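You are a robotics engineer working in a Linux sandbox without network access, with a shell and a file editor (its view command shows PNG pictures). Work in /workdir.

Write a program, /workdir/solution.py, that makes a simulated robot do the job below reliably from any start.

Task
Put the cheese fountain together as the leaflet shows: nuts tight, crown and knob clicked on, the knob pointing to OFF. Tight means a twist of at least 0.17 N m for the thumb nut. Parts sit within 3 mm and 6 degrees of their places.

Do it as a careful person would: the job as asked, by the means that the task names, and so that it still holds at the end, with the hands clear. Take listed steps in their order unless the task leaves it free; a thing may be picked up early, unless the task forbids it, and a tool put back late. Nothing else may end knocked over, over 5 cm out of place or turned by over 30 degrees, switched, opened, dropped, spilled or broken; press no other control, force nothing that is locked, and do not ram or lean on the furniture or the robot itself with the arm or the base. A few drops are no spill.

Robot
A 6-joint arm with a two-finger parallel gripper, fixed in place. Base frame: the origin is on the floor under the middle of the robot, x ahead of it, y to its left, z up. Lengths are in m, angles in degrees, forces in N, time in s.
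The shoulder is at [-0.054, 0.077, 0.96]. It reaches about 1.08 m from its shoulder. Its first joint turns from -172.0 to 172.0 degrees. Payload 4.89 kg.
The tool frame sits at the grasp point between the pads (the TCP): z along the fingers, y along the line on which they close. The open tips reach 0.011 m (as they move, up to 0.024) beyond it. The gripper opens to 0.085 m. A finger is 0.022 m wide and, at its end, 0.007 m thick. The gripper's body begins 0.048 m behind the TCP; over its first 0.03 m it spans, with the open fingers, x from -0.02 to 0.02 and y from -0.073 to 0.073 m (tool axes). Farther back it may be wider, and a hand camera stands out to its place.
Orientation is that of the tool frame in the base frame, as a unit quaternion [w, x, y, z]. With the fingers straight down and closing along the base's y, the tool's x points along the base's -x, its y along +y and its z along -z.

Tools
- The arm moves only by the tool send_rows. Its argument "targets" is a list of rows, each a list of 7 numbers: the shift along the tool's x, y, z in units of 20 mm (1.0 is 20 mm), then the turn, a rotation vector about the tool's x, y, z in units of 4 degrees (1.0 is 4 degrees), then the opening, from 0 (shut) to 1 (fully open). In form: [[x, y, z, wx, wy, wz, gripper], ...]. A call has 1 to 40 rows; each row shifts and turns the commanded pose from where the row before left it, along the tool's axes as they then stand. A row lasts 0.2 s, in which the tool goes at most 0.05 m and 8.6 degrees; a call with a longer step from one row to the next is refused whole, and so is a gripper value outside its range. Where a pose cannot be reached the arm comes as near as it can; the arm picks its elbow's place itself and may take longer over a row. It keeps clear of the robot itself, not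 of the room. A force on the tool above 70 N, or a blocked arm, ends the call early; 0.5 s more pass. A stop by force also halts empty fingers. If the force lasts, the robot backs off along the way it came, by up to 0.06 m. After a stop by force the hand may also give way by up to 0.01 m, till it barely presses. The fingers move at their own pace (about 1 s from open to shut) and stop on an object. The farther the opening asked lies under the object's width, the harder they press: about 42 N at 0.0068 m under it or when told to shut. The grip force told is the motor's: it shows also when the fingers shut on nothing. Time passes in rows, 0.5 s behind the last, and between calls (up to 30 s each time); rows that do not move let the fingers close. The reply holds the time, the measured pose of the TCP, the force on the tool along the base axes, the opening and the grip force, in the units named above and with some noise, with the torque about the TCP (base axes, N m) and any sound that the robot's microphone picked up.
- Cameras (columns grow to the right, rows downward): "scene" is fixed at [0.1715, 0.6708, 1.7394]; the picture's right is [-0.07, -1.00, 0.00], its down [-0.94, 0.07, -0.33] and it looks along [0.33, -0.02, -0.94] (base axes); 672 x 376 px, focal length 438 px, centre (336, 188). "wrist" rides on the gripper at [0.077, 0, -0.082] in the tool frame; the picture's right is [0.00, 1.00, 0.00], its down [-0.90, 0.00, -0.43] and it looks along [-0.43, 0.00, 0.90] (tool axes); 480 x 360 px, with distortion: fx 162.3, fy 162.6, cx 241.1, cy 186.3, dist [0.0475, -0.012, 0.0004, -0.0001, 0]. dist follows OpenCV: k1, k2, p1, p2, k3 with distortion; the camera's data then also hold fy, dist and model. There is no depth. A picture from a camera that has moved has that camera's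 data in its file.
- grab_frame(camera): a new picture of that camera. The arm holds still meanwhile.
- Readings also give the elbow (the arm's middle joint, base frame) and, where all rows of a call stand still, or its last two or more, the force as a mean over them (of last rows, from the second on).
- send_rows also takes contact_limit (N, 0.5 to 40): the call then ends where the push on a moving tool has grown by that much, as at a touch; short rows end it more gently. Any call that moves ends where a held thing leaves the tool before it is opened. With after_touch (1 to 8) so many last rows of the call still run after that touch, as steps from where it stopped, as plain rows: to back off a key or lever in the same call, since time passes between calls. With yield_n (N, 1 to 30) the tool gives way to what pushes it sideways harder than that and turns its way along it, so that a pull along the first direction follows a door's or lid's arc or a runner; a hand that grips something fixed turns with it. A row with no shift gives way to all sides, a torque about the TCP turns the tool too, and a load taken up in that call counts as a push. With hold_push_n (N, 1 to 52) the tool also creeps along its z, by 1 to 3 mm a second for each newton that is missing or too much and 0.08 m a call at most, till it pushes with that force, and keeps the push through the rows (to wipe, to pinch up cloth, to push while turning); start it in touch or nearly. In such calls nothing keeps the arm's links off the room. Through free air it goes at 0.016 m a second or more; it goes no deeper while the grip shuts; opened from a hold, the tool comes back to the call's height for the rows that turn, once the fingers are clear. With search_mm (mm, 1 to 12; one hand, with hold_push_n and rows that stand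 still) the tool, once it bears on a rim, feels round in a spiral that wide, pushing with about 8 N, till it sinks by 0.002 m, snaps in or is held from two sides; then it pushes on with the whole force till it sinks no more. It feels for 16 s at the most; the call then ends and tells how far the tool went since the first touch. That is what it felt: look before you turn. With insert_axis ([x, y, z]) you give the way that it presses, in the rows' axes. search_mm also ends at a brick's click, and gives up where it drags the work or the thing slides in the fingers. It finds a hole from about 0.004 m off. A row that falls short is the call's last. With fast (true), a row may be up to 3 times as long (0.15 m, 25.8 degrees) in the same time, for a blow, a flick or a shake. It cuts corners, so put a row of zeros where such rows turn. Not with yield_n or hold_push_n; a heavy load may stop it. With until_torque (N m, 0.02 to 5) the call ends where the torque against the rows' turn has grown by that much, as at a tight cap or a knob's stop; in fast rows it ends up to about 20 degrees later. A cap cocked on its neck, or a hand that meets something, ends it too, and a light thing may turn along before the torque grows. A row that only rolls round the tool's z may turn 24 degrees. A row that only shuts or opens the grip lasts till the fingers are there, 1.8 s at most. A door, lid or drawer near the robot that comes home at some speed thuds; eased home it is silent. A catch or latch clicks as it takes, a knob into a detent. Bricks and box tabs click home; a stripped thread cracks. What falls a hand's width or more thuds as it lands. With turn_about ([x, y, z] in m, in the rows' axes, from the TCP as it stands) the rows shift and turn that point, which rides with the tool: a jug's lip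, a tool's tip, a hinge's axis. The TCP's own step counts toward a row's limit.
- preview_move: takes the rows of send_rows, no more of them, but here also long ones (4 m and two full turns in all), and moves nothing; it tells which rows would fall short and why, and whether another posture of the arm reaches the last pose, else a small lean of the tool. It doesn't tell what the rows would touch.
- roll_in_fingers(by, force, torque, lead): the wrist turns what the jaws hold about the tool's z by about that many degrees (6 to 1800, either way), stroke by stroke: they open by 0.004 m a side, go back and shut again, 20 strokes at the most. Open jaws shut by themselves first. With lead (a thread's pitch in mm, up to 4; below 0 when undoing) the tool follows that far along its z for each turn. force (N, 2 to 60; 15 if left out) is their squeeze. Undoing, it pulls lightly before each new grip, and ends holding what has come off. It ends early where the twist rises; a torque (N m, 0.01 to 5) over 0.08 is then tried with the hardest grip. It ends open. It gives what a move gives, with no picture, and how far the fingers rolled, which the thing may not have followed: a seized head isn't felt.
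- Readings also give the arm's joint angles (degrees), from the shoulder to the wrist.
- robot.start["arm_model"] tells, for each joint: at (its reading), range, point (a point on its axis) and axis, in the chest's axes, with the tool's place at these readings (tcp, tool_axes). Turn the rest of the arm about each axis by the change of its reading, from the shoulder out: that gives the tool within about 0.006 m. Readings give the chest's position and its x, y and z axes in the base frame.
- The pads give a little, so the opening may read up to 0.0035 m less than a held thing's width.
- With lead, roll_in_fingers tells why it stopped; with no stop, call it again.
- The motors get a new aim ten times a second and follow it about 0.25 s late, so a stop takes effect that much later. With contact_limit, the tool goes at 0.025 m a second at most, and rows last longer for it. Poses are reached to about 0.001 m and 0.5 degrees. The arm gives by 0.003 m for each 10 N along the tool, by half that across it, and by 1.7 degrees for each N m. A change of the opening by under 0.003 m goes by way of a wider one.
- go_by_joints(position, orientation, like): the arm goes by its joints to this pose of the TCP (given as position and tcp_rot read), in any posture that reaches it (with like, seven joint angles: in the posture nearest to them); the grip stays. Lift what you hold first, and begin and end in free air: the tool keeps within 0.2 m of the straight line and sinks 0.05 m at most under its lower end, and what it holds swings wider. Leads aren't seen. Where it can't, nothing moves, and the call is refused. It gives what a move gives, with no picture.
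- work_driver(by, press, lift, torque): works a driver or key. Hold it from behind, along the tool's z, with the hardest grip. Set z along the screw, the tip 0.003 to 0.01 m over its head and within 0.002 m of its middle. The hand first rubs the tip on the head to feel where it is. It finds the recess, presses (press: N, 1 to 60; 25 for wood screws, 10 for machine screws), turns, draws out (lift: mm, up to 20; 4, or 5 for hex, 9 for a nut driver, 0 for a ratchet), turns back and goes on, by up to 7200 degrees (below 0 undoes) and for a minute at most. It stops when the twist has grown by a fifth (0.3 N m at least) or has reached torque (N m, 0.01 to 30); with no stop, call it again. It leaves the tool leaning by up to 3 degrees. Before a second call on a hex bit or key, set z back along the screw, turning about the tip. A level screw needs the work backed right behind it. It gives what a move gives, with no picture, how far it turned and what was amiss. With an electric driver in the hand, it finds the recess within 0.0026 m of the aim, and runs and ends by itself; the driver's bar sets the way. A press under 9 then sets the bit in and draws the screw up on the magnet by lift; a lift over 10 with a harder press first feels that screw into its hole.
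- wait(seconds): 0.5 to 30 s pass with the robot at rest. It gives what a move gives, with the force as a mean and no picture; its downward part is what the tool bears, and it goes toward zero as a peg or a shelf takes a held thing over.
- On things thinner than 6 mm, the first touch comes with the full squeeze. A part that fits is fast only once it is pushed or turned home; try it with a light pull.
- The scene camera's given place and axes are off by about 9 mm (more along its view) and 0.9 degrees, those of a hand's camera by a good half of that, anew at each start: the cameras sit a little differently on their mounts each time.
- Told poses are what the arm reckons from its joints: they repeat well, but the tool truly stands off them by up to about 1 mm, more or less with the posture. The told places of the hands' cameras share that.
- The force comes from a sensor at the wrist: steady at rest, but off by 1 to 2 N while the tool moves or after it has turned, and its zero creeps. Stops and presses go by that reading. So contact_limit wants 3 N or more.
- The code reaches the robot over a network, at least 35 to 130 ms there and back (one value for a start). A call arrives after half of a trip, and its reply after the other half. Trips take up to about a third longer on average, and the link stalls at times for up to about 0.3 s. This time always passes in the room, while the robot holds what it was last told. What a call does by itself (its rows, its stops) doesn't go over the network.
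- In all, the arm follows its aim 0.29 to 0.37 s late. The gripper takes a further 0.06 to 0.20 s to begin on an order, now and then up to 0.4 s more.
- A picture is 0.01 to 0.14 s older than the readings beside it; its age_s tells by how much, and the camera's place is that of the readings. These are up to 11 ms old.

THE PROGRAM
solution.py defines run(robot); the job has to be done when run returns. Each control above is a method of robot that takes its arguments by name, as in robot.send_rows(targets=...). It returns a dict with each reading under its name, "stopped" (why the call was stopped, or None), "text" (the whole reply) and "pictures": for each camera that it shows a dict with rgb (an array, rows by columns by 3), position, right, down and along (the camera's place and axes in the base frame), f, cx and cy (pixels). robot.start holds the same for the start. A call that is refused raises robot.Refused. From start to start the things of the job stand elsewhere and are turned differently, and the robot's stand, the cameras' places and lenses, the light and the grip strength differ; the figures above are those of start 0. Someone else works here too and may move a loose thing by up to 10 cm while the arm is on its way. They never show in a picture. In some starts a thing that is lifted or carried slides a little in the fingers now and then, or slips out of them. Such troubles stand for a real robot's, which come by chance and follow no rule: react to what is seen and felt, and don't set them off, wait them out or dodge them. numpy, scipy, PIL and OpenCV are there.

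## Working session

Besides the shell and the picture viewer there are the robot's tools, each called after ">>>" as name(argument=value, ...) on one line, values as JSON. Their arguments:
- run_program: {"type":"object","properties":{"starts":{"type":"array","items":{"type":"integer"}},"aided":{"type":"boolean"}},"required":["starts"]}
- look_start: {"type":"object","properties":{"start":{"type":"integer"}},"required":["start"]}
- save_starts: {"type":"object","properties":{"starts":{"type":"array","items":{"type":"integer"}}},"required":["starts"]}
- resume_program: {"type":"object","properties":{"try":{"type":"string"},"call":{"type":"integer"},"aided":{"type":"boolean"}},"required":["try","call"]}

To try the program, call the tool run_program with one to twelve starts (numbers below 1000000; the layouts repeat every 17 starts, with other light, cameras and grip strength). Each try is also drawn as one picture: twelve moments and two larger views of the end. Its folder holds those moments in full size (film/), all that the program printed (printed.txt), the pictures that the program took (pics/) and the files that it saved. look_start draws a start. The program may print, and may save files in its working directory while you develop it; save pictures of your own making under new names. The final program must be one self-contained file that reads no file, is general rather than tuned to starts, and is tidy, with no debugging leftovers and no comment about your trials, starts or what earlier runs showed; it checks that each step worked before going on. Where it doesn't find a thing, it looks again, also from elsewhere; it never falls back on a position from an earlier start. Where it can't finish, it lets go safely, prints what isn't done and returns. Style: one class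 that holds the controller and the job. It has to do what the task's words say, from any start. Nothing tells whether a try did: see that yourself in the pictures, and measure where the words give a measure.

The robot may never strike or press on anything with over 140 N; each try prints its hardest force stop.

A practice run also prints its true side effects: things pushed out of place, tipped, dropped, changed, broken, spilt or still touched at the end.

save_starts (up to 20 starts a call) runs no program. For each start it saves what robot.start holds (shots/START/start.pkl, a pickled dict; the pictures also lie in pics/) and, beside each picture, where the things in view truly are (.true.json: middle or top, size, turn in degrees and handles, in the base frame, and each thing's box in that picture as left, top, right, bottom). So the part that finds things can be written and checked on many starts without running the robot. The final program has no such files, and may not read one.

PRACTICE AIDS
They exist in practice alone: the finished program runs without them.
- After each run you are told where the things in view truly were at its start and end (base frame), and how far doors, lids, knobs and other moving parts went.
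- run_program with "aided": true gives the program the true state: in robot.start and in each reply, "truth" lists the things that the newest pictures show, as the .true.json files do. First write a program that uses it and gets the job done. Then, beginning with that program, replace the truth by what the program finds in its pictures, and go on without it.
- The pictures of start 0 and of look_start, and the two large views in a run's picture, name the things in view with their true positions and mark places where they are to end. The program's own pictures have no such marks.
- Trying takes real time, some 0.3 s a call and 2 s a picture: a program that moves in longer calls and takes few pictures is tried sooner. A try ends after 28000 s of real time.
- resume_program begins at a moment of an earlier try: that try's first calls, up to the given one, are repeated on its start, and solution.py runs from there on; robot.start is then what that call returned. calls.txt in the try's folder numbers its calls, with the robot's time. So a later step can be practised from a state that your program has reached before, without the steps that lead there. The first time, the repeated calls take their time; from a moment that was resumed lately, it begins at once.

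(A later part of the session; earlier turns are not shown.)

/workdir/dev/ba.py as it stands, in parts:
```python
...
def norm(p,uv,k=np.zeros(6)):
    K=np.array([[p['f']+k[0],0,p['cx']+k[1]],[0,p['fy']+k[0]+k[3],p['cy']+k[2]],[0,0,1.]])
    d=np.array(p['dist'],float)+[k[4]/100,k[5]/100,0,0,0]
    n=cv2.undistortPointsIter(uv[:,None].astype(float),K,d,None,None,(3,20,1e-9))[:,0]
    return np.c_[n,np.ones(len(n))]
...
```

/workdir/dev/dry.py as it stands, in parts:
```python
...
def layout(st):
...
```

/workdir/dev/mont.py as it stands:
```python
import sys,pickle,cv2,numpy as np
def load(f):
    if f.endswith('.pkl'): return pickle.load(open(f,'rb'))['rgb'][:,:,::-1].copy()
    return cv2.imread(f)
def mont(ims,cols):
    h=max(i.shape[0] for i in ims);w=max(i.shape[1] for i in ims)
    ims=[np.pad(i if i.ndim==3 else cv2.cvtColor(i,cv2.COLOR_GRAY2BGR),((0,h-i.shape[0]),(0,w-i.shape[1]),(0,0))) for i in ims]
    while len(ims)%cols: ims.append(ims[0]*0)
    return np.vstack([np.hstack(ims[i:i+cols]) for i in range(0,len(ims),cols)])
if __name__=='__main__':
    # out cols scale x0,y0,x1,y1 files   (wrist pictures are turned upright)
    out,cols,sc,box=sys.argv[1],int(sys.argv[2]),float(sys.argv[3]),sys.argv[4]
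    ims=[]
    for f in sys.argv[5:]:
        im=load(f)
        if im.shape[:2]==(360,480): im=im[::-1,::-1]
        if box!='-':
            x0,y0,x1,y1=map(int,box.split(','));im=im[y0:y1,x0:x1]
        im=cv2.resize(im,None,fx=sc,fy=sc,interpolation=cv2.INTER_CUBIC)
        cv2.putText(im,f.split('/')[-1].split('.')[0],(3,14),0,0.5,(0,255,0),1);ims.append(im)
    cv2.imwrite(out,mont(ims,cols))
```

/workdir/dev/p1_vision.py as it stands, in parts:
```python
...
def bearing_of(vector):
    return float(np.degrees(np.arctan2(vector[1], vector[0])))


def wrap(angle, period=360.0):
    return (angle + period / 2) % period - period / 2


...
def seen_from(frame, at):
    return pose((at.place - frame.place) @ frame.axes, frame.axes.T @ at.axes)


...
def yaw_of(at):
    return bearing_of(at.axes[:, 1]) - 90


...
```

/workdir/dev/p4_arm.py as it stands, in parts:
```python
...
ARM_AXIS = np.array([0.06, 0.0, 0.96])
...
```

```bash
cd /workdir/dev && cat harness.py build.py dry.py lib.py show.py L; ls /workdir /workdir/runs /workdir/shots
```

```text
import pickle,base64,re,time,traceback,sys
np.set_printoptions(precision=2,suppress=True,linewidth=200)
LOG=[];REC={'views':{},'fits':[],'states':{}};CALL=[0]
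def log(*a): LOG.append(' '.join(str(x) for x in a))
def ps(at): return '%s t%s y%.1f'%(np.round(at.place*1000,1),np.round(np.degrees(at.axes[:2,2]),1),yaw_of(at))+(' s%.2f'%at.score if hasattr(at,'score') else '')
class Spy:
    def __init__(s,r): s.r=r;s.start=r.start;s.Refused=r.Refused;s.truth=None
    def __getattr__(s,n):
        def f(**k):
            o=getattr(s.r,n)(**k);CALL[0]+=1
            fr=sys._getframe(1);names=[]
            while fr and len(names)<4 and fr.f_code.co_name!='run': names.append(fr.f_code.co_name);fr=fr.f_back
            if o.get('truth'): s.truth=o['truth']
            if 'position' in o:
                log('#%d'%CALL[0],'%.0fs'%o['t'],'<'.join(x for x in names if x!='send'),len(k.get('targets',[])),{a:b for a,b in k.items() if a not in('targets','insert_axis')} or '',np.round(np.array(o['position'])*1000,1),'F',o.get('mean force',o['force']),'T',o['wrist_torque'],'w%.1f g%.0f'%(o['grip_width']*1000,o['grasp_force']),(o['stopped'] or '').replace('the force on the tool changed by as much as was asked','CONTACT').split('; the commanded')[0],{a:b for a,b in o.items() if a not in('stopped','text','t','position','tcp_rot','force','mean force','wrist_torque','grip_width','grasp_force','joint angles','truth','pictures','elbow','chest position','chest axes') and 'joints allow' not in a and 'stopped' not in a} or '')
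                REC.setdefault('text',{})[CALL[0]]=o['text']
            elif n=='grab_frame':
                REC.setdefault('truth',{})[CALL[0]]=o.get('truth')
            return o
        return f
_make_view=make_view
def make_view(p,*a):
    v=_make_view(p,*a);v.call=CALL[0];REC['views'][v.call]=v;return v
_fit=fit
def fit(form,at,views,*a,**k):
    r=_fit(form,at,views,*a,**k);who=sys._getframe(1).f_code.co_name
    kind=[n for n,f in SHAPES.items() if f is form]
    if kind and who not in('search','candidates','<listcomp>','<genexpr>'):
        REC['fits'].append((kind[0],r.place,r.axes,[v.call for v in views],r.score,who));log('   fit',who,kind[0],[v.call for v in views],ps(r),'d',np.round((r.place-at.place)*1000,1))
    return r
KEEP=('aim','opening','correction','things','room','held','in_hand','done','extra')
class Dev(FountainBuilder):
    def __init__(s,robot,state=None):
        super().__init__(Spy(robot));s.extra={}
        if state:
            n,d=pickle.loads(base64.b64decode(state));s.__dict__.update(d);CALL[0]=n
    def mark(s,name):
        REC['states'][name]=base64.b64encode(pickle.dumps((CALL[0],{k:getattr(s,k) for k in KEEP if hasattr(s,k)}))).decode();log('== MARK',name,CALL[0])
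    def true(s,*names):
        for t in s.robot.truth or []:
            if any(n in t['name'] for n in names): log('   TRUE',t['name'],t['centre'],'yaw',t['yaw'],'tilt',t['tilt'],t['foot_top_z'])
def run(robot):
    d=Dev(robot,STATE)
    try: experiment(d)
    except Exception: log(traceback.format_exc());print(traceback.format_exc()[-600:])
    d.mark('end')
    open('log.txt','w').write('\n'.join(LOG)+'\n')
    REC['views']={c:{k:(cv2.imencode('.png',x)[1] if k=='rgb' else cv2.imencode('.png',(x*255).astype(np.uint8))[1] if k=='clear' else x) for k,x in v.__dict__.items() if k not in('tone','grain')} for c,v in REC['views'].items()}
    pickle.dump(REC,open('rec.pkl','wb'))
# build.py experiment.py [run mark]
import sys,glob,pickle,base64,os
os.chdir(os.path.dirname(os.path.abspath(__file__)))
src=''.join(open(f).read() for f in sorted(glob.glob('p[0-9]_*.py')))
if len(sys.argv)>1:
    st=None
    if len(sys.argv)>2:
        d=glob.glob('../runs/'+sys.argv[2]+('' if '_' in sys.argv[2] else '*'))[0];st=pickle.load(open(d+'/rec.pkl','rb'))['states'][sys.argv[3]];print('resume',d[8:],'call',pickle.loads(base64.b64decode(st))[0])
    src+=open('harness.py').read()+'STATE=%r\n'%st+open(sys.argv[1]).read()
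compile(src,'solution.py','exec');open('../solution.py','w').write(src)
from lib import *
def layout(st):
    T=json.load(open(f'../shots/{st}/pics/000_scene.true.json'))['things']
    s=FountainBuilder.__new__(FountainBuilder);s.things={};s.held=None;s.done=[];s.width=s.opening=.085;n=0
    for t in T:
        k=NAMES.get(t['name'])
        if not k or k=='cup': continue
        at=pose([*t['centre'][:2],.74],turn((t['yaw']+90)*UP))
        if k=='base': at=s.room=shifted(at,0.0245*at.axes[:,0])
        if k=='nut': n+=1;k='nut %d'%n
        s.things[k]=at
    for i,(u,v) in enumerate([(-183,-350),(-97,-355),(-6,-347),(83,-352)]): s.things['cup %d'%i]=joined(s.room,pose([u*MM,v*MM,0]))
    s.aim=s.tool=joined(s.room,pose([-.16,0,.25],hand_axes(150,0)))
    return s
if __name__=='__main__':
  for st in map(int,sys.argv[1:]):
    s=layout(st);out=[];t0=time.time()
    def go(g):
        b=s.balls();P=s.route(g,b);s.aim=s.tool=g
        return s.clearance([at for a, b in zip(P, P[1:]) for at in line_poses(a, b, 0.015, 6)],b)*1000
    for name in SEATS:
        try:
            how=GRIPS[kind_of(name)];stand='rest' if name=='auger' else name;stage='grasp'
            yaw,pitch=s.plan_grasp(name);g=tool_for(name,s.foot_of(name).place,yaw,pitch);s.width=how.opening
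            c0=s.clearance([g],hand_balls(how.opening),[stand],False)*1000;stage='way'
            c1=go(shifted(g,-0.06*g.axes[:,2] if name in('auger','tower') else .04*UP))
            s.held,s.in_hand,s.width=name,seen_from(g,s.foot_of(name)),how.width;l=s.things.pop(stand)
            if name=='auger': s.things['empty rest']=l
            s.aim=s.tool=shifted(g,.035*UP);stage='mount';y2=s.plan_mounting(name,pitch);at=s.seat_of(name);g=tool_for(name,at.place,y2,pitch);stage='carry'
            c2=go(shifted(g,(SEATS[name].entry+(.03 if name=='tower' else .012))*UP));c3=s.clearance([g],hand_balls(how.opening))*1000
            x='' if 'nut' not in name else ' R%d'%-np.diff(s.stroke_range(name,at.place,35))[0]
            out.append('%s(%d,%d|%.0f,%.0f,%.0f,%.0f%s)'%(name[:2],wrap(yaw-yaw_of(s.room)),pitch,c0,c1,c2,c3,x))
        except RuntimeError as e: out.append('%s FAIL %s'%(name,stage))
        s.held=None;s.things[name]=s.seat_of(name);s.done.append(name)
    print(st,*out,'%.0fs'%(time.time()-t0))
import glob,os,pickle,sys,time,json
_d=os.path.dirname(os.path.abspath(__file__))
for _f in sorted(glob.glob(_d+'/p[0-9]_*.py')): exec(compile(open(_f).read(),_f,'exec'))
from mont import mont
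np.set_printoptions(precision=2,suppress=True,linewidth=200)
COR=np.array([-4.95,2.05,-3.5,-0.03,0.30,-0.60])
def V(n):
    p=pickle.load(open(f'{_d}/../runs/003_start0/{n}.pkl','rb'));v=make_view(p,COR); v.name=n
    m=np.max([pickle.load(open(f'{_d}/../runs/003_start0/{k}.pkl','rb'))['rgb'].mean(2) for k in('auger4','auger5','bowl1','auger1','small0','knob0')],0)
    v.clear=cv2.erode((m>85).astype(np.uint8)|(np.arange(360)<205)[:,None],np.ones((7,7))).astype(np.float32); return v
def draw(v,items,size=300,others=(),pad=8):
    px=np.vstack([edges_in_view(f,a,v,others)[1] for f,a in items])
    if not len(px): return np.zeros((size,size,3),np.uint8)
    c=(px.max(0)+px.min(0))/2; h=(px.max(0)-px.min(0)).max()/2+pad; s=size/2/h
    if v.rgb.shape[0]==360: s=-s
    A=np.array([[s,0,size/2-s*c[0]],[0,s,size/2-s*c[1]]])
    im=cv2.warpAffine((255*(v.rgb[:,:,::-1]/255)**0.7).astype(np.uint8),A,(size,size),flags=cv2.INTER_CUBIC)
    for q in px@A[:,:2].T+A[:,2]: cv2.circle(im,tuple(int(x*16) for x in q),12,(0,255,0),-1,cv2.LINE_AA,4)
    cv2.putText(im,getattr(v,'name',''),(2,12),0,0.4,(0,255,255),1)
    return im
def fitshape(make,x0,at,views,slack,sd=2.0,its=6):
    "fit shape parameters together with the pose"
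    x=np.array(x0,float); offsets=np.arange(-6,6.01,0.25); n=len(x)
    from scipy.spatial import cKDTree
    at=fit(make(x),at,views,slack)
    for width in [1.5,1.0]+[0.7]*its:
        S,L=[],[]
        for v in views:
            pts,px,al=edges_in_view(make(x),at,v,getattr(v,'others',()))
            if len(pts)<4: continue
            s,ac=edge_profiles(v,px,al,offsets); cols=[]
            for i in range(n):
                xx=x.copy();xx[i]+=0.2
                _,p2,a2=edges_in_view(make(xx),at,v,spacing=0.2); d,j=cKDTree(np.c_[p2,a2*5]).query(np.c_[px,al*5])
                cols.append(np.where(d<1,((p2[j]-px)*ac).sum(1)/0.2,0))
            for m in [a*MM for a in np.eye(3)]+[np.cross(np.radians(a),pts-at.place) for a in np.eye(3)]:
                cols.append(((project(v,pts+0.1*m)-px)*ac).sum(1)*10)
            S.append(s);L.append(np.stack(cols,1))
        S=np.vstack(S);L=np.vstack(L);ch=np.zeros(n+6);st=np.r_[np.full(n,1/sd**2),1/np.maximum(slack,1e-3)**2]
        for _ in range(15):
            pull=S*np.exp(-0.5*((offsets-(L@ch)[:,None])/width)**2);m=pull.sum(1)+1e-9;W=L.T*m/(m+8*width)
            ch=np.linalg.solve(W@L+np.diag(st),W@(pull@offsets/m)-st*np.r_[x-x0,np.zeros(6)])
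        x+=ch[:n];at=pose(at.place+ch[n:n+3]*MM,turn(ch[n+3:])@at.axes)
    at.score=match(make(x),at,views)
    return x,at
NAMES={'fountain base':'base','auger':'rest','fountain tower':'tower','large fountain tier':'large tier','medium fountain tier':'medium tier','small fountain tier':'small tier','auger bearing':'bearing','thumb nut':'nut','fountain crown':'crown','heat knob':'knob','hot dip cup':'cup','mild dip cup':'cup'}
def survey(s):
    D=pickle.load(open(f'{_d}/../runs/005_start{s}/survey.pkl','rb'));vs=[];T={}
    for p,pl,ax,tr in D:
        v=make_view(p);v.tool=pose(pl,ax);mask_hand(v,v.tool,0.085,0.009);vs.append(v)
        for t in tr:
            if t['name'] in NAMES and t['centre'] not in [x['centre'] for x in T.setdefault(NAMES[t['name']],[])]: T[NAMES[t['name']]].append(t)
    c,n=calibrate(vs)
    for v in vs: correct_view(v,c);mask_hand(v,v.tool,0.085,0.003)
    return vs,T,c
def rec(run):
    d=glob.glob(f'{_d}/../runs/'+run+('' if '_' in run else '*'))[0];R=pickle.load(open(d+'/rec.pkl','rb'))
    for c,x in R['views'].items():
        v=SimpleNamespace(**x);v.rgb=cv2.imdecode(v.rgb,1);v.clear=cv2.imdecode(v.clear,0).astype(np.float32)/255;v.name=str(c)
        v.tone=cv2.GaussianBlur(np.log(v.rgb.astype(np.float32) + 40), (0, 0), 0.6);R['views'][c]=v
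    return R
# show.py run size cols call[:kind] ...   (no kind: whole picture)
from lib import *
R=rec(sys.argv[1]);size=int(sys.argv[2]);ims=[]
for a in sys.argv[4:]:
    c,*k=a.split(':');v=R['views'][int(c)]
    if k:
        it=[]
        for kk in k:
            f=[f for f in R['fits'] if f[0].startswith(kk) and int(c) in f[3]][-1];it.append((SHAPES[f[0]],pose(f[1],f[2])))
        ims.append(draw(v,it,size))
    else:
        im=(255*(v.rgb[:,:,::-1]/255)**0.8).astype(np.uint8)
        if im.shape[0]==360: im=im[::-1,::-1]
        im=cv2.resize(im,None,fx=size/im.shape[0],fy=size/im.shape[0],interpolation=cv2.INTER_CUBIC);cv2.putText(im,c,(3,14),0,0.5,(0,255,255),1);ims.append(im)
cv2.imwrite(_d+'/../v/a.png' if '_d' in dir() else '/workdir/v/a.png',mont(ims,int(sys.argv[3])))
#!/bin/bash
cat /workdir/runs/$1*/log.txt | sed -e 's/<experiment//; s/  */ /g; s/\[ /[/g; s/ \]/]/g; s/, /,/g; s/contact_limit/cl/'
/workdir:
dev
pics
runs
shots
solution.py
start0
v

/workdir/runs:
002_start0
003_start0
004_start0
005_start1
005_start10
005_start14
005_start15
005_start16
005_start3
005_start5
005_start8
006_start0
007_start0
008_start0
009_start0
010_start0
011_start0
012_start0
013_start0
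014_start0

/workdir/shots:
0
1
10
11
12
13
14
15
16
2
3
4
5
6
7
8
9
```

```bash
cd /workdir/dev && cat x1.py x4.py x5.py xcommon.py; ./L 010 | cut -c1-230 | tail -75
```

```text
def experiment(s):
    s.survey()
    for n,a in s.things.items(): log(n,ps(a))
    s.mark('survey')
    name='auger';how=GRIPS[name];rest=s.things['rest']
    at=shifted(rest,REST_HEIGHT*UP)
    yaw,pitch=s.plan_hand(name,at.place,yaws_about(bearing_of(at.place-ARM_AXIS),90),how.pitches,0.05,('rest',));log(yaw,pitch)
    g=tool_for(name,at.place,yaw,pitch)
    s.travel(shifted(g,-0.07*g.axes[:,2]),how.opening)
    v=[s.look()]
    rest=fit(SHAPES['rest'],rest,v,(3,3,0,0,0,0))
    at=best_turn(SHAPES[name],shifted(rest,REST_HEIGHT*UP),v,range(0,360,15))
    at=fit(SHAPES[name],at,v,(1,1,0,2,2,20))
    s.slide(g,contact_limit=4)
    v.append(s.look());at=fit(SHAPES[name],at,v,(1,1,0.5,2,2,20));s.true('auger')
    s.mark('at auger')
    s.set_opening(how.width+0.004);s.set_opening(0)
    v=[s.look()];at=fit(SHAPES[name],at,v,(1,1,0.3,2,2,20));s.true('auger')
    for i in range(4): s.slide(shifted(s.aim,0.006*UP),0.003)
    s.slide(shifted(s.aim,0.02*UP))
    v=[s.look()];at=fit(SHAPES[name],shifted(at,0.044*UP),v,(1,1,0.3,2,2,20));s.true('auger')
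    s.held=name;s.in_hand=seen_from(s.tool,at);log('in hand',ps(s.in_hand));s.things.pop('rest')
    s.mark('held')
    base=s.things['base']
    g=tool_for(name,base.place+(PIN_TOP+0.03)*UP,yaw_of(base),pitch)
    s.travel(g);vs=[]
    for dz in (0,-0.012,-0.012):
        s.slide(shifted(s.aim,dz*UP));v=[s.look()];vs+=v
        fit(SHAPES['base'],base,v,(3,3,0,0,0,2),s.screens('base'))
        at=fit(SHAPES[name],joined(s.tool,s.in_hand),v,(1,1,0.3,2,2,20))
    s.things['base']=fit(SHAPES['base'],base,vs,(3,3,1,0,0,2),s.screens('base'));s.in_hand=seen_from(s.tool,at);s.true('auger','base')
    s.mark('over pin')
def down(s,seat,tries=4,limit=4):
    f0=s.force()
    for i in range(tries):
        s.sink(s.part().place[2]-seat.place[2]+0.003,limit);f=s.force()-f0
        miss=s.part().place-seat.place;give=s.part().place-joined(s.aim,s.in_hand).place
        log('DOWN',s.held,miss*1000,'give',give*1000,'f',f)
        if miss[2]<0.0015: return True
        s.send([shifted(s.aim,(give+f*0.0002)*[1,1,0])]*2)
def experiment(s):
    base=s.things['base'];y0=yaw_of(s.aim)
    s.sink(0.006,4,0.001);log('SINK',ps(s.part()))
    s.set_opening(0.032);at=s.part();s.held=None
    at=fit(SHAPES['nut'],pose(at.place),[s.look()],(1,1,1,0,0,0))
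    for k in range(34):
        p=at.place-k*0.0003*UP*(k<22)-0.0063*UP*(k>=22)
        g=tool_for('nut',p,y0,30)
        s.send([swung(s.aim,(y0-yaw_of(s.aim)+720)%360*i/10*UP,p) for i in range(1,11)]*(k>0)+[g]*3);f0=np.array(s.reply['mean force']);e0=s.tool.place-g.place
        s.aim=shifted(s.aim,0.5*e0)
        s.set_opening(0.020);f1=np.array(s.reply['mean force'])
        ok=s.send([shifted(swung(g,-4.5*i*UP,p),-0.00002*i*UP) for i in range(1,17)],until_torque=0.12);f2=s.force()
        t2=np.mean([s.robot.r.wait(seconds=0.5)['wrist_torque'] for i in range(4)],0);CALL[0]+=4
        s.set_opening(0.032);f3=np.array(s.reply['mean force']);e3=s.tool.place-s.aim.place
        t3=np.mean([s.robot.r.wait(seconds=0.5)['wrist_torque'] for i in range(4)],0);CALL[0]+=4
        s.look();T={t['name']:t for t in s.robot.truth if t['centre'][2]>0.78}
        tq=t2-t3+np.cross(s.tool.place-p,f2-f3)
        log('S',k,ok,'%.0f'%wrap(y0-yaw_of(s.tool)),np.round(e0*1000,1),np.round(f1-f0,1),np.round(e3*1000,1),np.round(f2-f3,1),'tq %.2f'%tq[2],T['thumb nut']['yaw'],T['thumb nut']['foot_top_z'][0],T['fountain base']['centre'][:2],T['fountain base']['yaw'])
        s.extra=dict(p=p,y0=y0);s.mark('k%d'%k)
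        if not ok and tq[2]>0.1: break
def down(s,seat,tries=4,limit=4):
    f0=s.force()
    for i in range(tries):
        s.sink(s.part().place[2]-seat.place[2]+0.003,limit);f=s.force()-f0
        miss=s.part().place-seat.place;give=s.part().place-joined(s.aim,s.in_hand).place
        log('DOWN',s.held,miss*1000,'give',give*1000,'f',f)
        if miss[2]<0.0015: return True
        s.send([shifted(s.aim,(give+f*0.0002)*[1,1,0])]*2)
def experiment(s):
    p=s.extra['p'];y0=s.extra['y0']
    def wrench(n=6):
        o=[s.robot.r.wait(seconds=0.5) for i in range(n)];CALL[0]+=n
        return np.mean([x['mean force'] for x in o],0),np.mean([x['wrist_torque'] for x in o],0)
    f0,t0=wrench(10);s.set_opening(0);g=s.aim
    for k in range(0,34,2):
        s.send([swung(g,-k*UP,p)]*2);f,t=wrench()
        s.look();T={t['name']:t for t in s.robot.truth if t['centre'][2]>0.78}
        tq=t-t0+np.cross(s.tool.place-p,f-f0)
        log('S',k,'%.1f'%wrap(yaw_of(g)-yaw_of(s.tool)),np.round(f-f0,1),'tq %.2f'%tq[2],T['thumb nut']['yaw'],T['fountain base']['centre'][:2],T['fountain base']['yaw'],s.width,s.reply['text'].split('\n')[-1][:30])
    s.set_opening(0.032);f,t=wrench();log(f-f0,t-t0)
    s.slide(shifted(swung(s.aim,32*UP,p),0.03*UP));s.aim=s.tool;g=s.aim
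    for mode in ('plain','torque','grip','limit'):
        s.aim=s.tool;s.send([g]*2)
        for k in range(4):
            if mode=='grip': s.set_opening(0.02)
            s.send([swung(g,-4.5*i*UP,p) for i in range(1,17)],**({'until_torque':0.12} if mode=='torque' else {'contact_limit':20} if mode=='limit' else {}));e=s.tool.place-s.aim.place;st=s.reply['stopped']
            if mode=='grip': s.set_opening(0.032)
            s.send([swung(g,(7.2*i-72)*UP,p) for i in range(1,11)] if not st else line_poses(s.aim,g,0.01))
            log(mode,np.round(e*1000,1),np.round((s.tool.place-s.aim.place)*1000,1),np.round(turn_vector(s.tool.axes@s.aim.axes.T),1),st)
def down(s,seat,tries=4,limit=4):
    f0=s.force()
    for i in range(tries):
        s.sink(s.part().place[2]-seat.place[2]+0.003,limit);f=s.force()-f0
        miss=s.part().place-seat.place;give=s.part().place-joined(s.aim,s.in_hand).place
        log('DOWN',s.held,miss*1000,'give',give*1000,'f',f)
        if miss[2]<0.0015: return True
        s.send([shifted(s.aim,(give+f*0.0002)*[1,1,0])]*2)
#21 35s travel<pick 26 [637. 548.1 951.9] F [0.6,1.2,1.9] T [-0.25,0.18,-0.05] w50.3 g0 
 fit pick rest [22] [666.2 575. 740.4] t[-0. -0.] y0.0 s0.59 d [-0. -0.5 0.]
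#23 39s slide<pick 9 {'cl': 4} [662. 571.8 902.7] F [-0.2,-0.4,-0.5] T [0.08,-0.04,0.04] w50.3 g0 
 fit pick rest [22,24] [666.4 575.2 740.5] t[-0. -0.] y0.0 s0.63 d [0.3 0.1 0.1]
#25 40s set_opening<pick 2 [662. 571.8 902.7] F [-0.09,-0.46,-0.48] T [0.09,-0.02,0.04] w30.3 g0 
#26 42s set_opening<pick 2 [662. 571.8 902.8] F [-0.26,-0.67,-0.09] T [0.07,0.02,0.04] w26.3 g41 
#27 44s slide<pick 7 [662. 571.6 937.8] F [0.6,-0.1,-1.2] T [0.05,0.05,0.04] w26.3 g42 
 fit see_held auger [28] [666.2 575.1 784.3] t[-0. 0.1] y-0.0 s0.48 d [0.2 -0.3 -0.2]
 TRUE auger [0.667,0.576,0.875] yaw -48.0 tilt 0 [0.784,0.965]
 TRUE auger bearing [0.584,0.477,0.757] yaw 8.0 tilt 0 [0.74,0.774]
 TRUE auger rest [0.667,0.576,0.754] yaw -48.0 tilt 0 [0.74,0.769]
#29 48s travel<bring 18 [477.2 754.2 1009.9] F [0.1,-0.2,-0.2] T [0.0,0.05,0.02] w26.3 g42 
 fit bring base [30] [481.5 758.1 740.5] t[0. -0.] y45.9 s0.47 d [0.5 0.4 0.1]
 fit see_held auger [30] [481.3 758.7 856.4] t[-0.1 -0.3] y1.9 s0.35 d [0.2 0.4 -0.]
#31 50s slide<bring 5 [477.5 754.3 991.] F [-0.1,-0.4,-0.9] T [0.09,-0.03,0.04] w26.3 g41 
 fit bring base [30,32] [481.7 758.2 740.5] t[0. -0.] y46.4 s0.47 d [0.2 0.1 0.1]
 fit see_held auger [32] [481.8 758. 837.5] t[-0.2 0.1] y1.9 s0.30 d [0.4 0.7 0.]
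#33 52s slide<bring 2 [477.5 754.6 987.7] F [-0.5,-0.6,-0.5] T [0.08,-0.06,0.02] w26.3 g42 
#34 53s force<down 3 [477.5 754.6 987.8] F [-0.35,-0.42,-0.37] T [0.06,-0.03,0.01] w26.3 g42 
#35 56s sink<down 14 {'cl': 4} [477.9 753.9 963.6] F [1.3,0.0,3.2] T [-0.02,-0.11,0.02] w26.3 g42 
#36 58s force<down 3 [477.8 753.9 963.6] F [0.84,-0.13,3.19] T [0.02,-0.06,0.04] w26.3 g42 
DOWN auger [0.15 0.1 -0.94] give [0.15 0.1 2.12] f [1.19 0.29 3.56]
#37 59s sink 4 {'cl': 8} [477.5 753.5 963.6] F [0.4,-1.1,8.0] T [0.06,-0.09,0.02] w26.3 g42 
#38 61s set_opening<let_go 2 [477.4 753.4 963.6] F [0.05,0.18,0.18] T [-0.03,0.0,-0.01] w51.1 g0 
#39 63s slide 9 [453.3 729.8 1007.4] F [0.2,0.2,-0.3] T [0.0,0.02,-0.02] w50.7 g0 
 fit experiment auger [40] [481.7 758.2 810.1] t[-0.3 -0.5] y2.0 s0.30 d [-0.1 -0. -0.]
 TRUE auger [0.482,0.758,0.9] yaw -46.0 tilt 0 [0.81,0.991]
 TRUE auger bearing [0.584,0.477,0.757] yaw 8.0 tilt 0 [0.74,0.774]
 TRUE auger rest [0.667,0.576,0.754] yaw -48.0 tilt 0 [0.74,0.769]
== MARK auger 40
#41 68s travel<pick 17 [660.3 620. 945.4] F [-1.0,0.3,0.8] T [-0.09,-0.03,-0.07] w57.0 g0 
 fit pick tower [42] [696.6 657.3 740.4] t[0. 0.] y48.1 s0.51 d [-0.3 -0.2 -0.]
#43 72s slide<pick 9 {'cl': 4} [689.2 650.3 903.1] F [0.0,-1.0,-0.5] T [0.14,-0.05,0.07] w57.0 g0 
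 fit pick tower [42,44] [696.8 657.3 740.2] t[0. 0.] y48.1 s0.51 d [0.2 0. -0.2]
#45 74s set_opening<pick 2 [689.2 650.3 903.1] F [0.11,-1.09,-0.79] T [0.16,-0.08,0.07] w40.7 g0 
#46 75s set_opening<pick 2 [689.3 650.2 903.3] F [0.31,-1.17,-0.28] T [0.11,-0.05,0.05] w36.6 g42 
#47 77s slide<pick 7 [689.6 650.5 937.7] F [0.1,-0.3,-2.8] T [0.06,-0.05,-0.01] w36.6 g42 
 fit see_held tower [48] [696.4 657.1 774.6] t[0.1 0.2] y48.1 s0.50 d [-0.4 -1. 0.1]
 TRUE fountain tower [0.698,0.658,0.858] yaw -42.0 tilt 0 [0.774,0.942]
#49 84s travel<bring 26 [474.3 750.9 1164.9] F [-0.3,-0.3,-2.2] T [0.03,-0.05,-0.01] w36.6 g42 
 fit bring base [50] [481.3 758.3 740.5] t[0. -0.] y46.4 s0.25 d [-0.4 0.1 -0.]
 fit see_held tower [50] [481.6 758. 1001.5] t[-0. -0.] y46.8 s0.52 d [-0. 0.8 -0.3]
#51 86s slide<bring 5 [473.4 751.8 1145.7] F [0.0,-0.7,-1.6] T [0.05,0.01,0.05] w36.6 g41 
 fit bring base [50,52] [481.1 758.2 740.5] t[0. -0.] y46.4 s0.23 d [-0.2 -0.1 -0.]
 fit see_held tower [52] [480.5 758.6 982.5] t[0.1 0.1] y46.3 s0.53 d [-0.1 -0. 0.2]
#53 87s slide<bring 2 [473.3 750.7 1142.3] F [-0.2,-0.2,-2.3] T [0.05,-0.03,-0.01] w36.6 g42 
#54 88s centre_on<bring 2 [473.6 752. 1142.5] F [0.0,0.1,-2.8] T [0.05,-0.05,-0.01] w36.6 g42 
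#55 90s centre_on<bring 2 [473.8 751. 1142.4] F [-0.4,-0.4,-2.7] T [0.08,-0.11,-0.02] w36.6 g42 
 TRUE auger [0.482,0.758,0.9] yaw -46.0 tilt 0 [0.81,0.991]
 TRUE fountain tower [0.482,0.759,1.063] yaw -44.0 tilt 0 [0.979,1.147]
 TRUE auger bearing [0.584,0.477,0.757] yaw 8.0 tilt 0 [0.74,0.774]
== MARK tower over 55
#56 91s force<down 3 [473.8 751.1 1142.2] F [-0.33,-0.31,-2.65] T [0.09,-0.09,0.0] w36.6 g42 
#57 100s sink<down 40 {'cl': 4} [473.9 750.6 1063.4] F [0.4,-0.5,-1.0] T [-0.04,0.12,0.07] w36.6 g42 
#58 107s sink<down 35 {'cl': 4} [473.7 750.4 994.1] F [0.1,0.2,-2.2] T [-0.01,0.01,0.01] w36.6 g42 
#59 109s force<down 3 [473.7 750.4 994.3] F [-0.02,0.16,-2.15] T [0.02,-0.01,0.01] w36.6 g42 
DOWN tower [-0.23 -0.96 -2.86] give [-0.74 -0.98 0.18] f [0.31 0.47 0.5]
 fit experiment base [60] [481.7 757.9 740.4] t[0. -0.] y47.2 s0.41 d [0.6 -0.3 -0.1]
 fit see_held tower [60] [481.3 757.7 830.9] t[-0. -0.] y46.5 s0.55 d [0.4 0.4 -0.3]
 TRUE fountain tower [0.482,0.758,0.915] yaw -44.0 tilt 0 [0.831,0.999]
#61 110s force<down 3 [473.7 750.4 994.3] F [-0.14,0.09,-2.03] T [0.03,-0.02,0.0] w36.6 g42 
#62 113s sink<down 12 {'cl': 4} [473.5 750.6 973.3] F [0.3,0.3,2.0] T [-0.06,-0.05,-0.01] w36.6 g41 
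#63 114s force<down 3 [473.4 750.6 973.3] F [0.42,0.08,2.29] T [-0.02,-0.04,0.0] w36.6 g41 
DOWN tower [-0.23 -0.05 -1.14] give [-1.16 -0.49 2.04] f [0.56 -0.01 4.32]
#64 116s sink 4 {'cl': 8} [473.3 750.4 973.3] F [0.5,0.5,8.7] T [-0.05,0.03,0.01] w36.6 g42 
#65 118s set_opening<let_go 2 [473.2 750.4 973.3] F [-0.1,0.45,-0.19] T [-0.06,0.0,-0.04] w56.2 g0 
#66 121s slide 9 [442.9 721.4 1010.7] F [-0.3,0.1,-0.7] T [0.07,-0.06,-0.05] w56.2 g0 
 fit experiment tower [67] [481.3 758.1 810.] t[-0.2 -0.3] y46.2 s0.38 d [0. -0.4 0.1]
 TRUE fountain base [0.465,0.741,0.789] yaw -45.0 tilt 0 [0.74,0.838]
 TRUE fountain tower [0.482,0.758,0.894] yaw -44.0 tilt 0 [0.81,0.978]
== MARK end 67
```

View /workdir/start0/pics/000_scene.png

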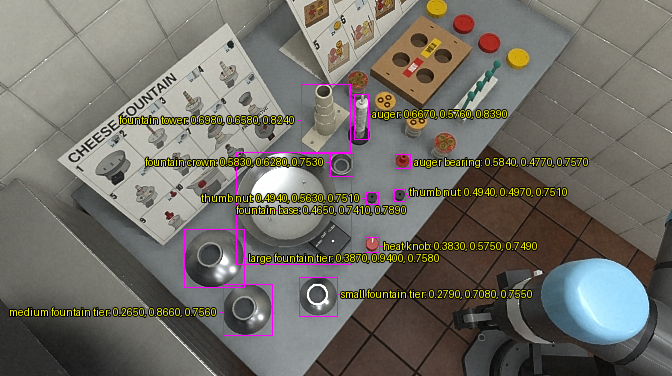

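```bash
cd /workdir/dev && cat > m15.py <<'E'
from dry import *
for st in range(17):
    s=layout(st);b=s.room
    def r(n):
        a=seen_from(b,s.things[n]);return '%s(%.0f,%.0f%s)'%(n[:3],a.place[0]*1000,a.place[1]*1000,',y%.0f'%wrap(yaw_of(a)) if n in('tower','knob') else '')
    print(st,'d%.2f bear%.0f rel%.0f'%(np.linalg.norm((b.place-ARM_AXIS)[:2]),bearing_of(b.place-ARM_AXIS),wrap(yaw_of(b)-bearing_of(b.place-ARM_AXIS))),*[r(n) for n in ('tower','rest','knob','crown','bearing','nut 1','nut 2','large tier','medium tier','small tier') if n in s.things])
E
python3 m15.py; cat ../shots/0/pics/000_scene.true.json | head -c 1500
```

```text
0 d0.87 bear61 rel-16 tow(82,-223,y3) res(2,-260) kno(-200,-59,y-58) cro(-21,-163) bea(-127,-271) nut(-177,-193) nut(-130,-146) lar(61,196) med(-78,230) sma(-179,108)
1 d0.81 bear58 rel-13 tow(165,-209,y66) res(17,-257) kno(-191,12,y-91) cro(-82,-171) bea(-91,-267) nut(-184,-228) nut(-216,-76) lar(31,202) med(-156,245) sma(-186,107)
2 d0.89 bear61 rel-14 tow(118,-251,y-102) res(-47,-246) kno(-237,-160,y29) cro(-34,-170) bea(-123,-215) nut(-128,-291) nut(-185,-197) lar(49,213) med(-157,230) sma(-188,108)
3 d0.87 bear61 rel-16 tow(211,-214,y-100) res(55,-179) kno(-138,-243,y59) cro(-35,-187) bea(-171,-162) nut(-85,-283) nut(-229,-21) lar(48,208) med(-116,249) sma(-180,99)
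4 d0.87 bear61 rel-16 tow(124,-228,y-6) res(-143,-249) kno(-218,5,y17) cro(20,-199) bea(-197,-59) nut(-249,70) nut(-221,-126) lar(62,201) med(-131,229) sma(-177,110)
5 d0.76 bear60 rel-14 tow(209,-254,y114) res(8,-262) kno(-240,-266,y4) cro(-60,-162) bea(-100,-251) nut(-211,-89) nut(57,-173) lar(47,207) med(-203,238) sma(-178,109)
6 d0.88 bear61 rel-16 tow(100,-216,y-34) res(-15,-270) kno(-131,-273,y-128) cro(-83,-156) bea(-157,-162) nut(-66,214) nut(-227,-122) lar(58,232) med(-188,224) sma(-198,103)
7 d0.87 bear61 rel-16 tow(157,-248,y114) res(9,-272) kno(-206,-63,y-80) cro(-98,-174) bea(-203,-154) nut(12,-158) nut(-72,-238) lar(47,221) med(-145,230) sma(-177,115)
8 d0.89 bear54 rel-9 tow(128,-233,y-74) res(-45,-240) kno(-167,-193,y-92) cro(-4,-165) bea(-205,-138) nut(-199,23) nut(-220,-47) lar(57,200) med(-129,255) sma(-184,100)
9 d0.81 bear58 rel-13 tow(101,-198,y-34) res(-15,-274) kno(-103,-179,y-55) cro(-23,-158) bea(-189,-269) nut(-230,34) nut(-212,-88) lar(67,215) med(-133,235) sma(-192,112)
10 d0.88 bear60 rel-18 tow(161,-210,y-100) res(24,-220) kno(-190,-252,y124) cro(-87,-180) bea(-226,-13) nut(20,-146) nut(-188,-191) lar(-31,217) med(-206,252) sma(-227,116)
11 d0.85 bear54 rel-9 tow(130,-222,y-124) res(-46,-184) kno(-218,-200,y174) cro(-143,-191) bea(-34,-257) nut(-237,-33) nut(-199,23) lar(31,226) med(-206,239) sma(-176,110)
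12 d0.80 bear53 rel-12 tow(149,-241,y13) res(-49,-285) kno(-118,-157,y-91) cro(-147,-294) bea(41,-234) nut(-171,-223) nut(-31,-210) lar(36,213) med(-151,226) sma(-201,67)
13 d0.81 bear58 rel-13 tow(137,-221,y34) res(-41,-268) kno(-211,-181,y-11) cro(-50,-184) bea(-139,-276) nut(-205,-43) nut(-145,-184) lar(27,203) med(-185,241) sma(-180,86)
14 d0.79 bear65 rel-20 tow(44,-152,y89) res(-89,-223) kno(-217,-188,y-123) cro(-243,-110) bea(-195,-255) nut(-196,-19) nut(-213,227) lar(31,238) med(-114,236) sma(-200,107)
15 d0.81 bear58 rel-13 tow(80,-239,y-4) res(-57,-170) kno(-126,-182,y-19) cro(-93,-271) bea(173,-182) nut(-215,-72) nut(-196,-200) lar(42,211) med(-146,245) sma(-202,88)
16 d0.74 bear65 rel-21 tow(115,-257,y-65) res(-58,-278) kno(-146,-247,y163) cro(-54,-189) bea(40,-168) nut(-135,-162) nut(-196,-127) lar(36,207) med(-149,231) sma(-200,23)
{"time_s": 0.0, "things": [{"name": "fountain base", "centre": [0.465, 0.741, 0.789], "size": [0.218, 0.267, 0.098], "yaw": -45.0, "tilt": 0, "foot_top_z": [0.74, 0.838], "box": [236, 152, 351, 264]}, {"name": "auger", "centre": [0.667, 0.576, 0.839], "size": [0.027, 0.027, 0.181], "yaw": -48.0, "tilt": 0, "foot_top_z": [0.749, 0.93], "box": [354, 94, 368, 139]}, {"name": "fountain tower", "centre": [0.698, 0.658, 0.824], "size": [0.14, 0.054, 0.168], "yaw": -42.0, "tilt": 0, "foot_top_z": [0.74, 0.908], "box": [301, 84, 350, 153]}, {"name": "large fountain tier", "centre": [0.387, 0.94, 0.758], "size": [0.136, 0.136, 0.037], "yaw": -45.0, "tilt": 0, "foot_top_z": [0.74, 0.777], "box": [184, 229, 244, 287]}, {"name": "medium fountain tier", "centre": [0.265, 0.866, 0.756], "size": [0.108, 0.108, 0.033], "yaw": -44.0, "tilt": 0, "foot_top_z": [0.74, 0.773], "box": [223, 284, 272, 335]}, {"name": "small fountain tier", "centre": [0.279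, 0.708, 0.755], "size": [0.084, 0.084, 0.03], "yaw": -46.0, "tilt": 0, "foot_top_z": [0.74, 0.77], "box": [299, 277, 337, 316]}, {"name": "auger bearing", "centre": [0.584, 0.477, 0.757], "size": [0.035, 0.033, 0.034], "yaw": 8.0, "tilt": 0, "foot_top_z": [0.74, 0.774], "box": [395, 154, 410, 168]}, {"name": "thumb nut", "centre": [0.494, 0.497, 0.751], "size": [0.025, 0.025, 0.022], "yaw": 20.0, "tilt": 0, "foot_top_z": [0.74, 0.762], "box": [394, 189, 405, 201]}, {"name": "thumb nut", "centre": [0.494, 0.563, 0.751], "size": [0.025, 0.025, 0.02
```

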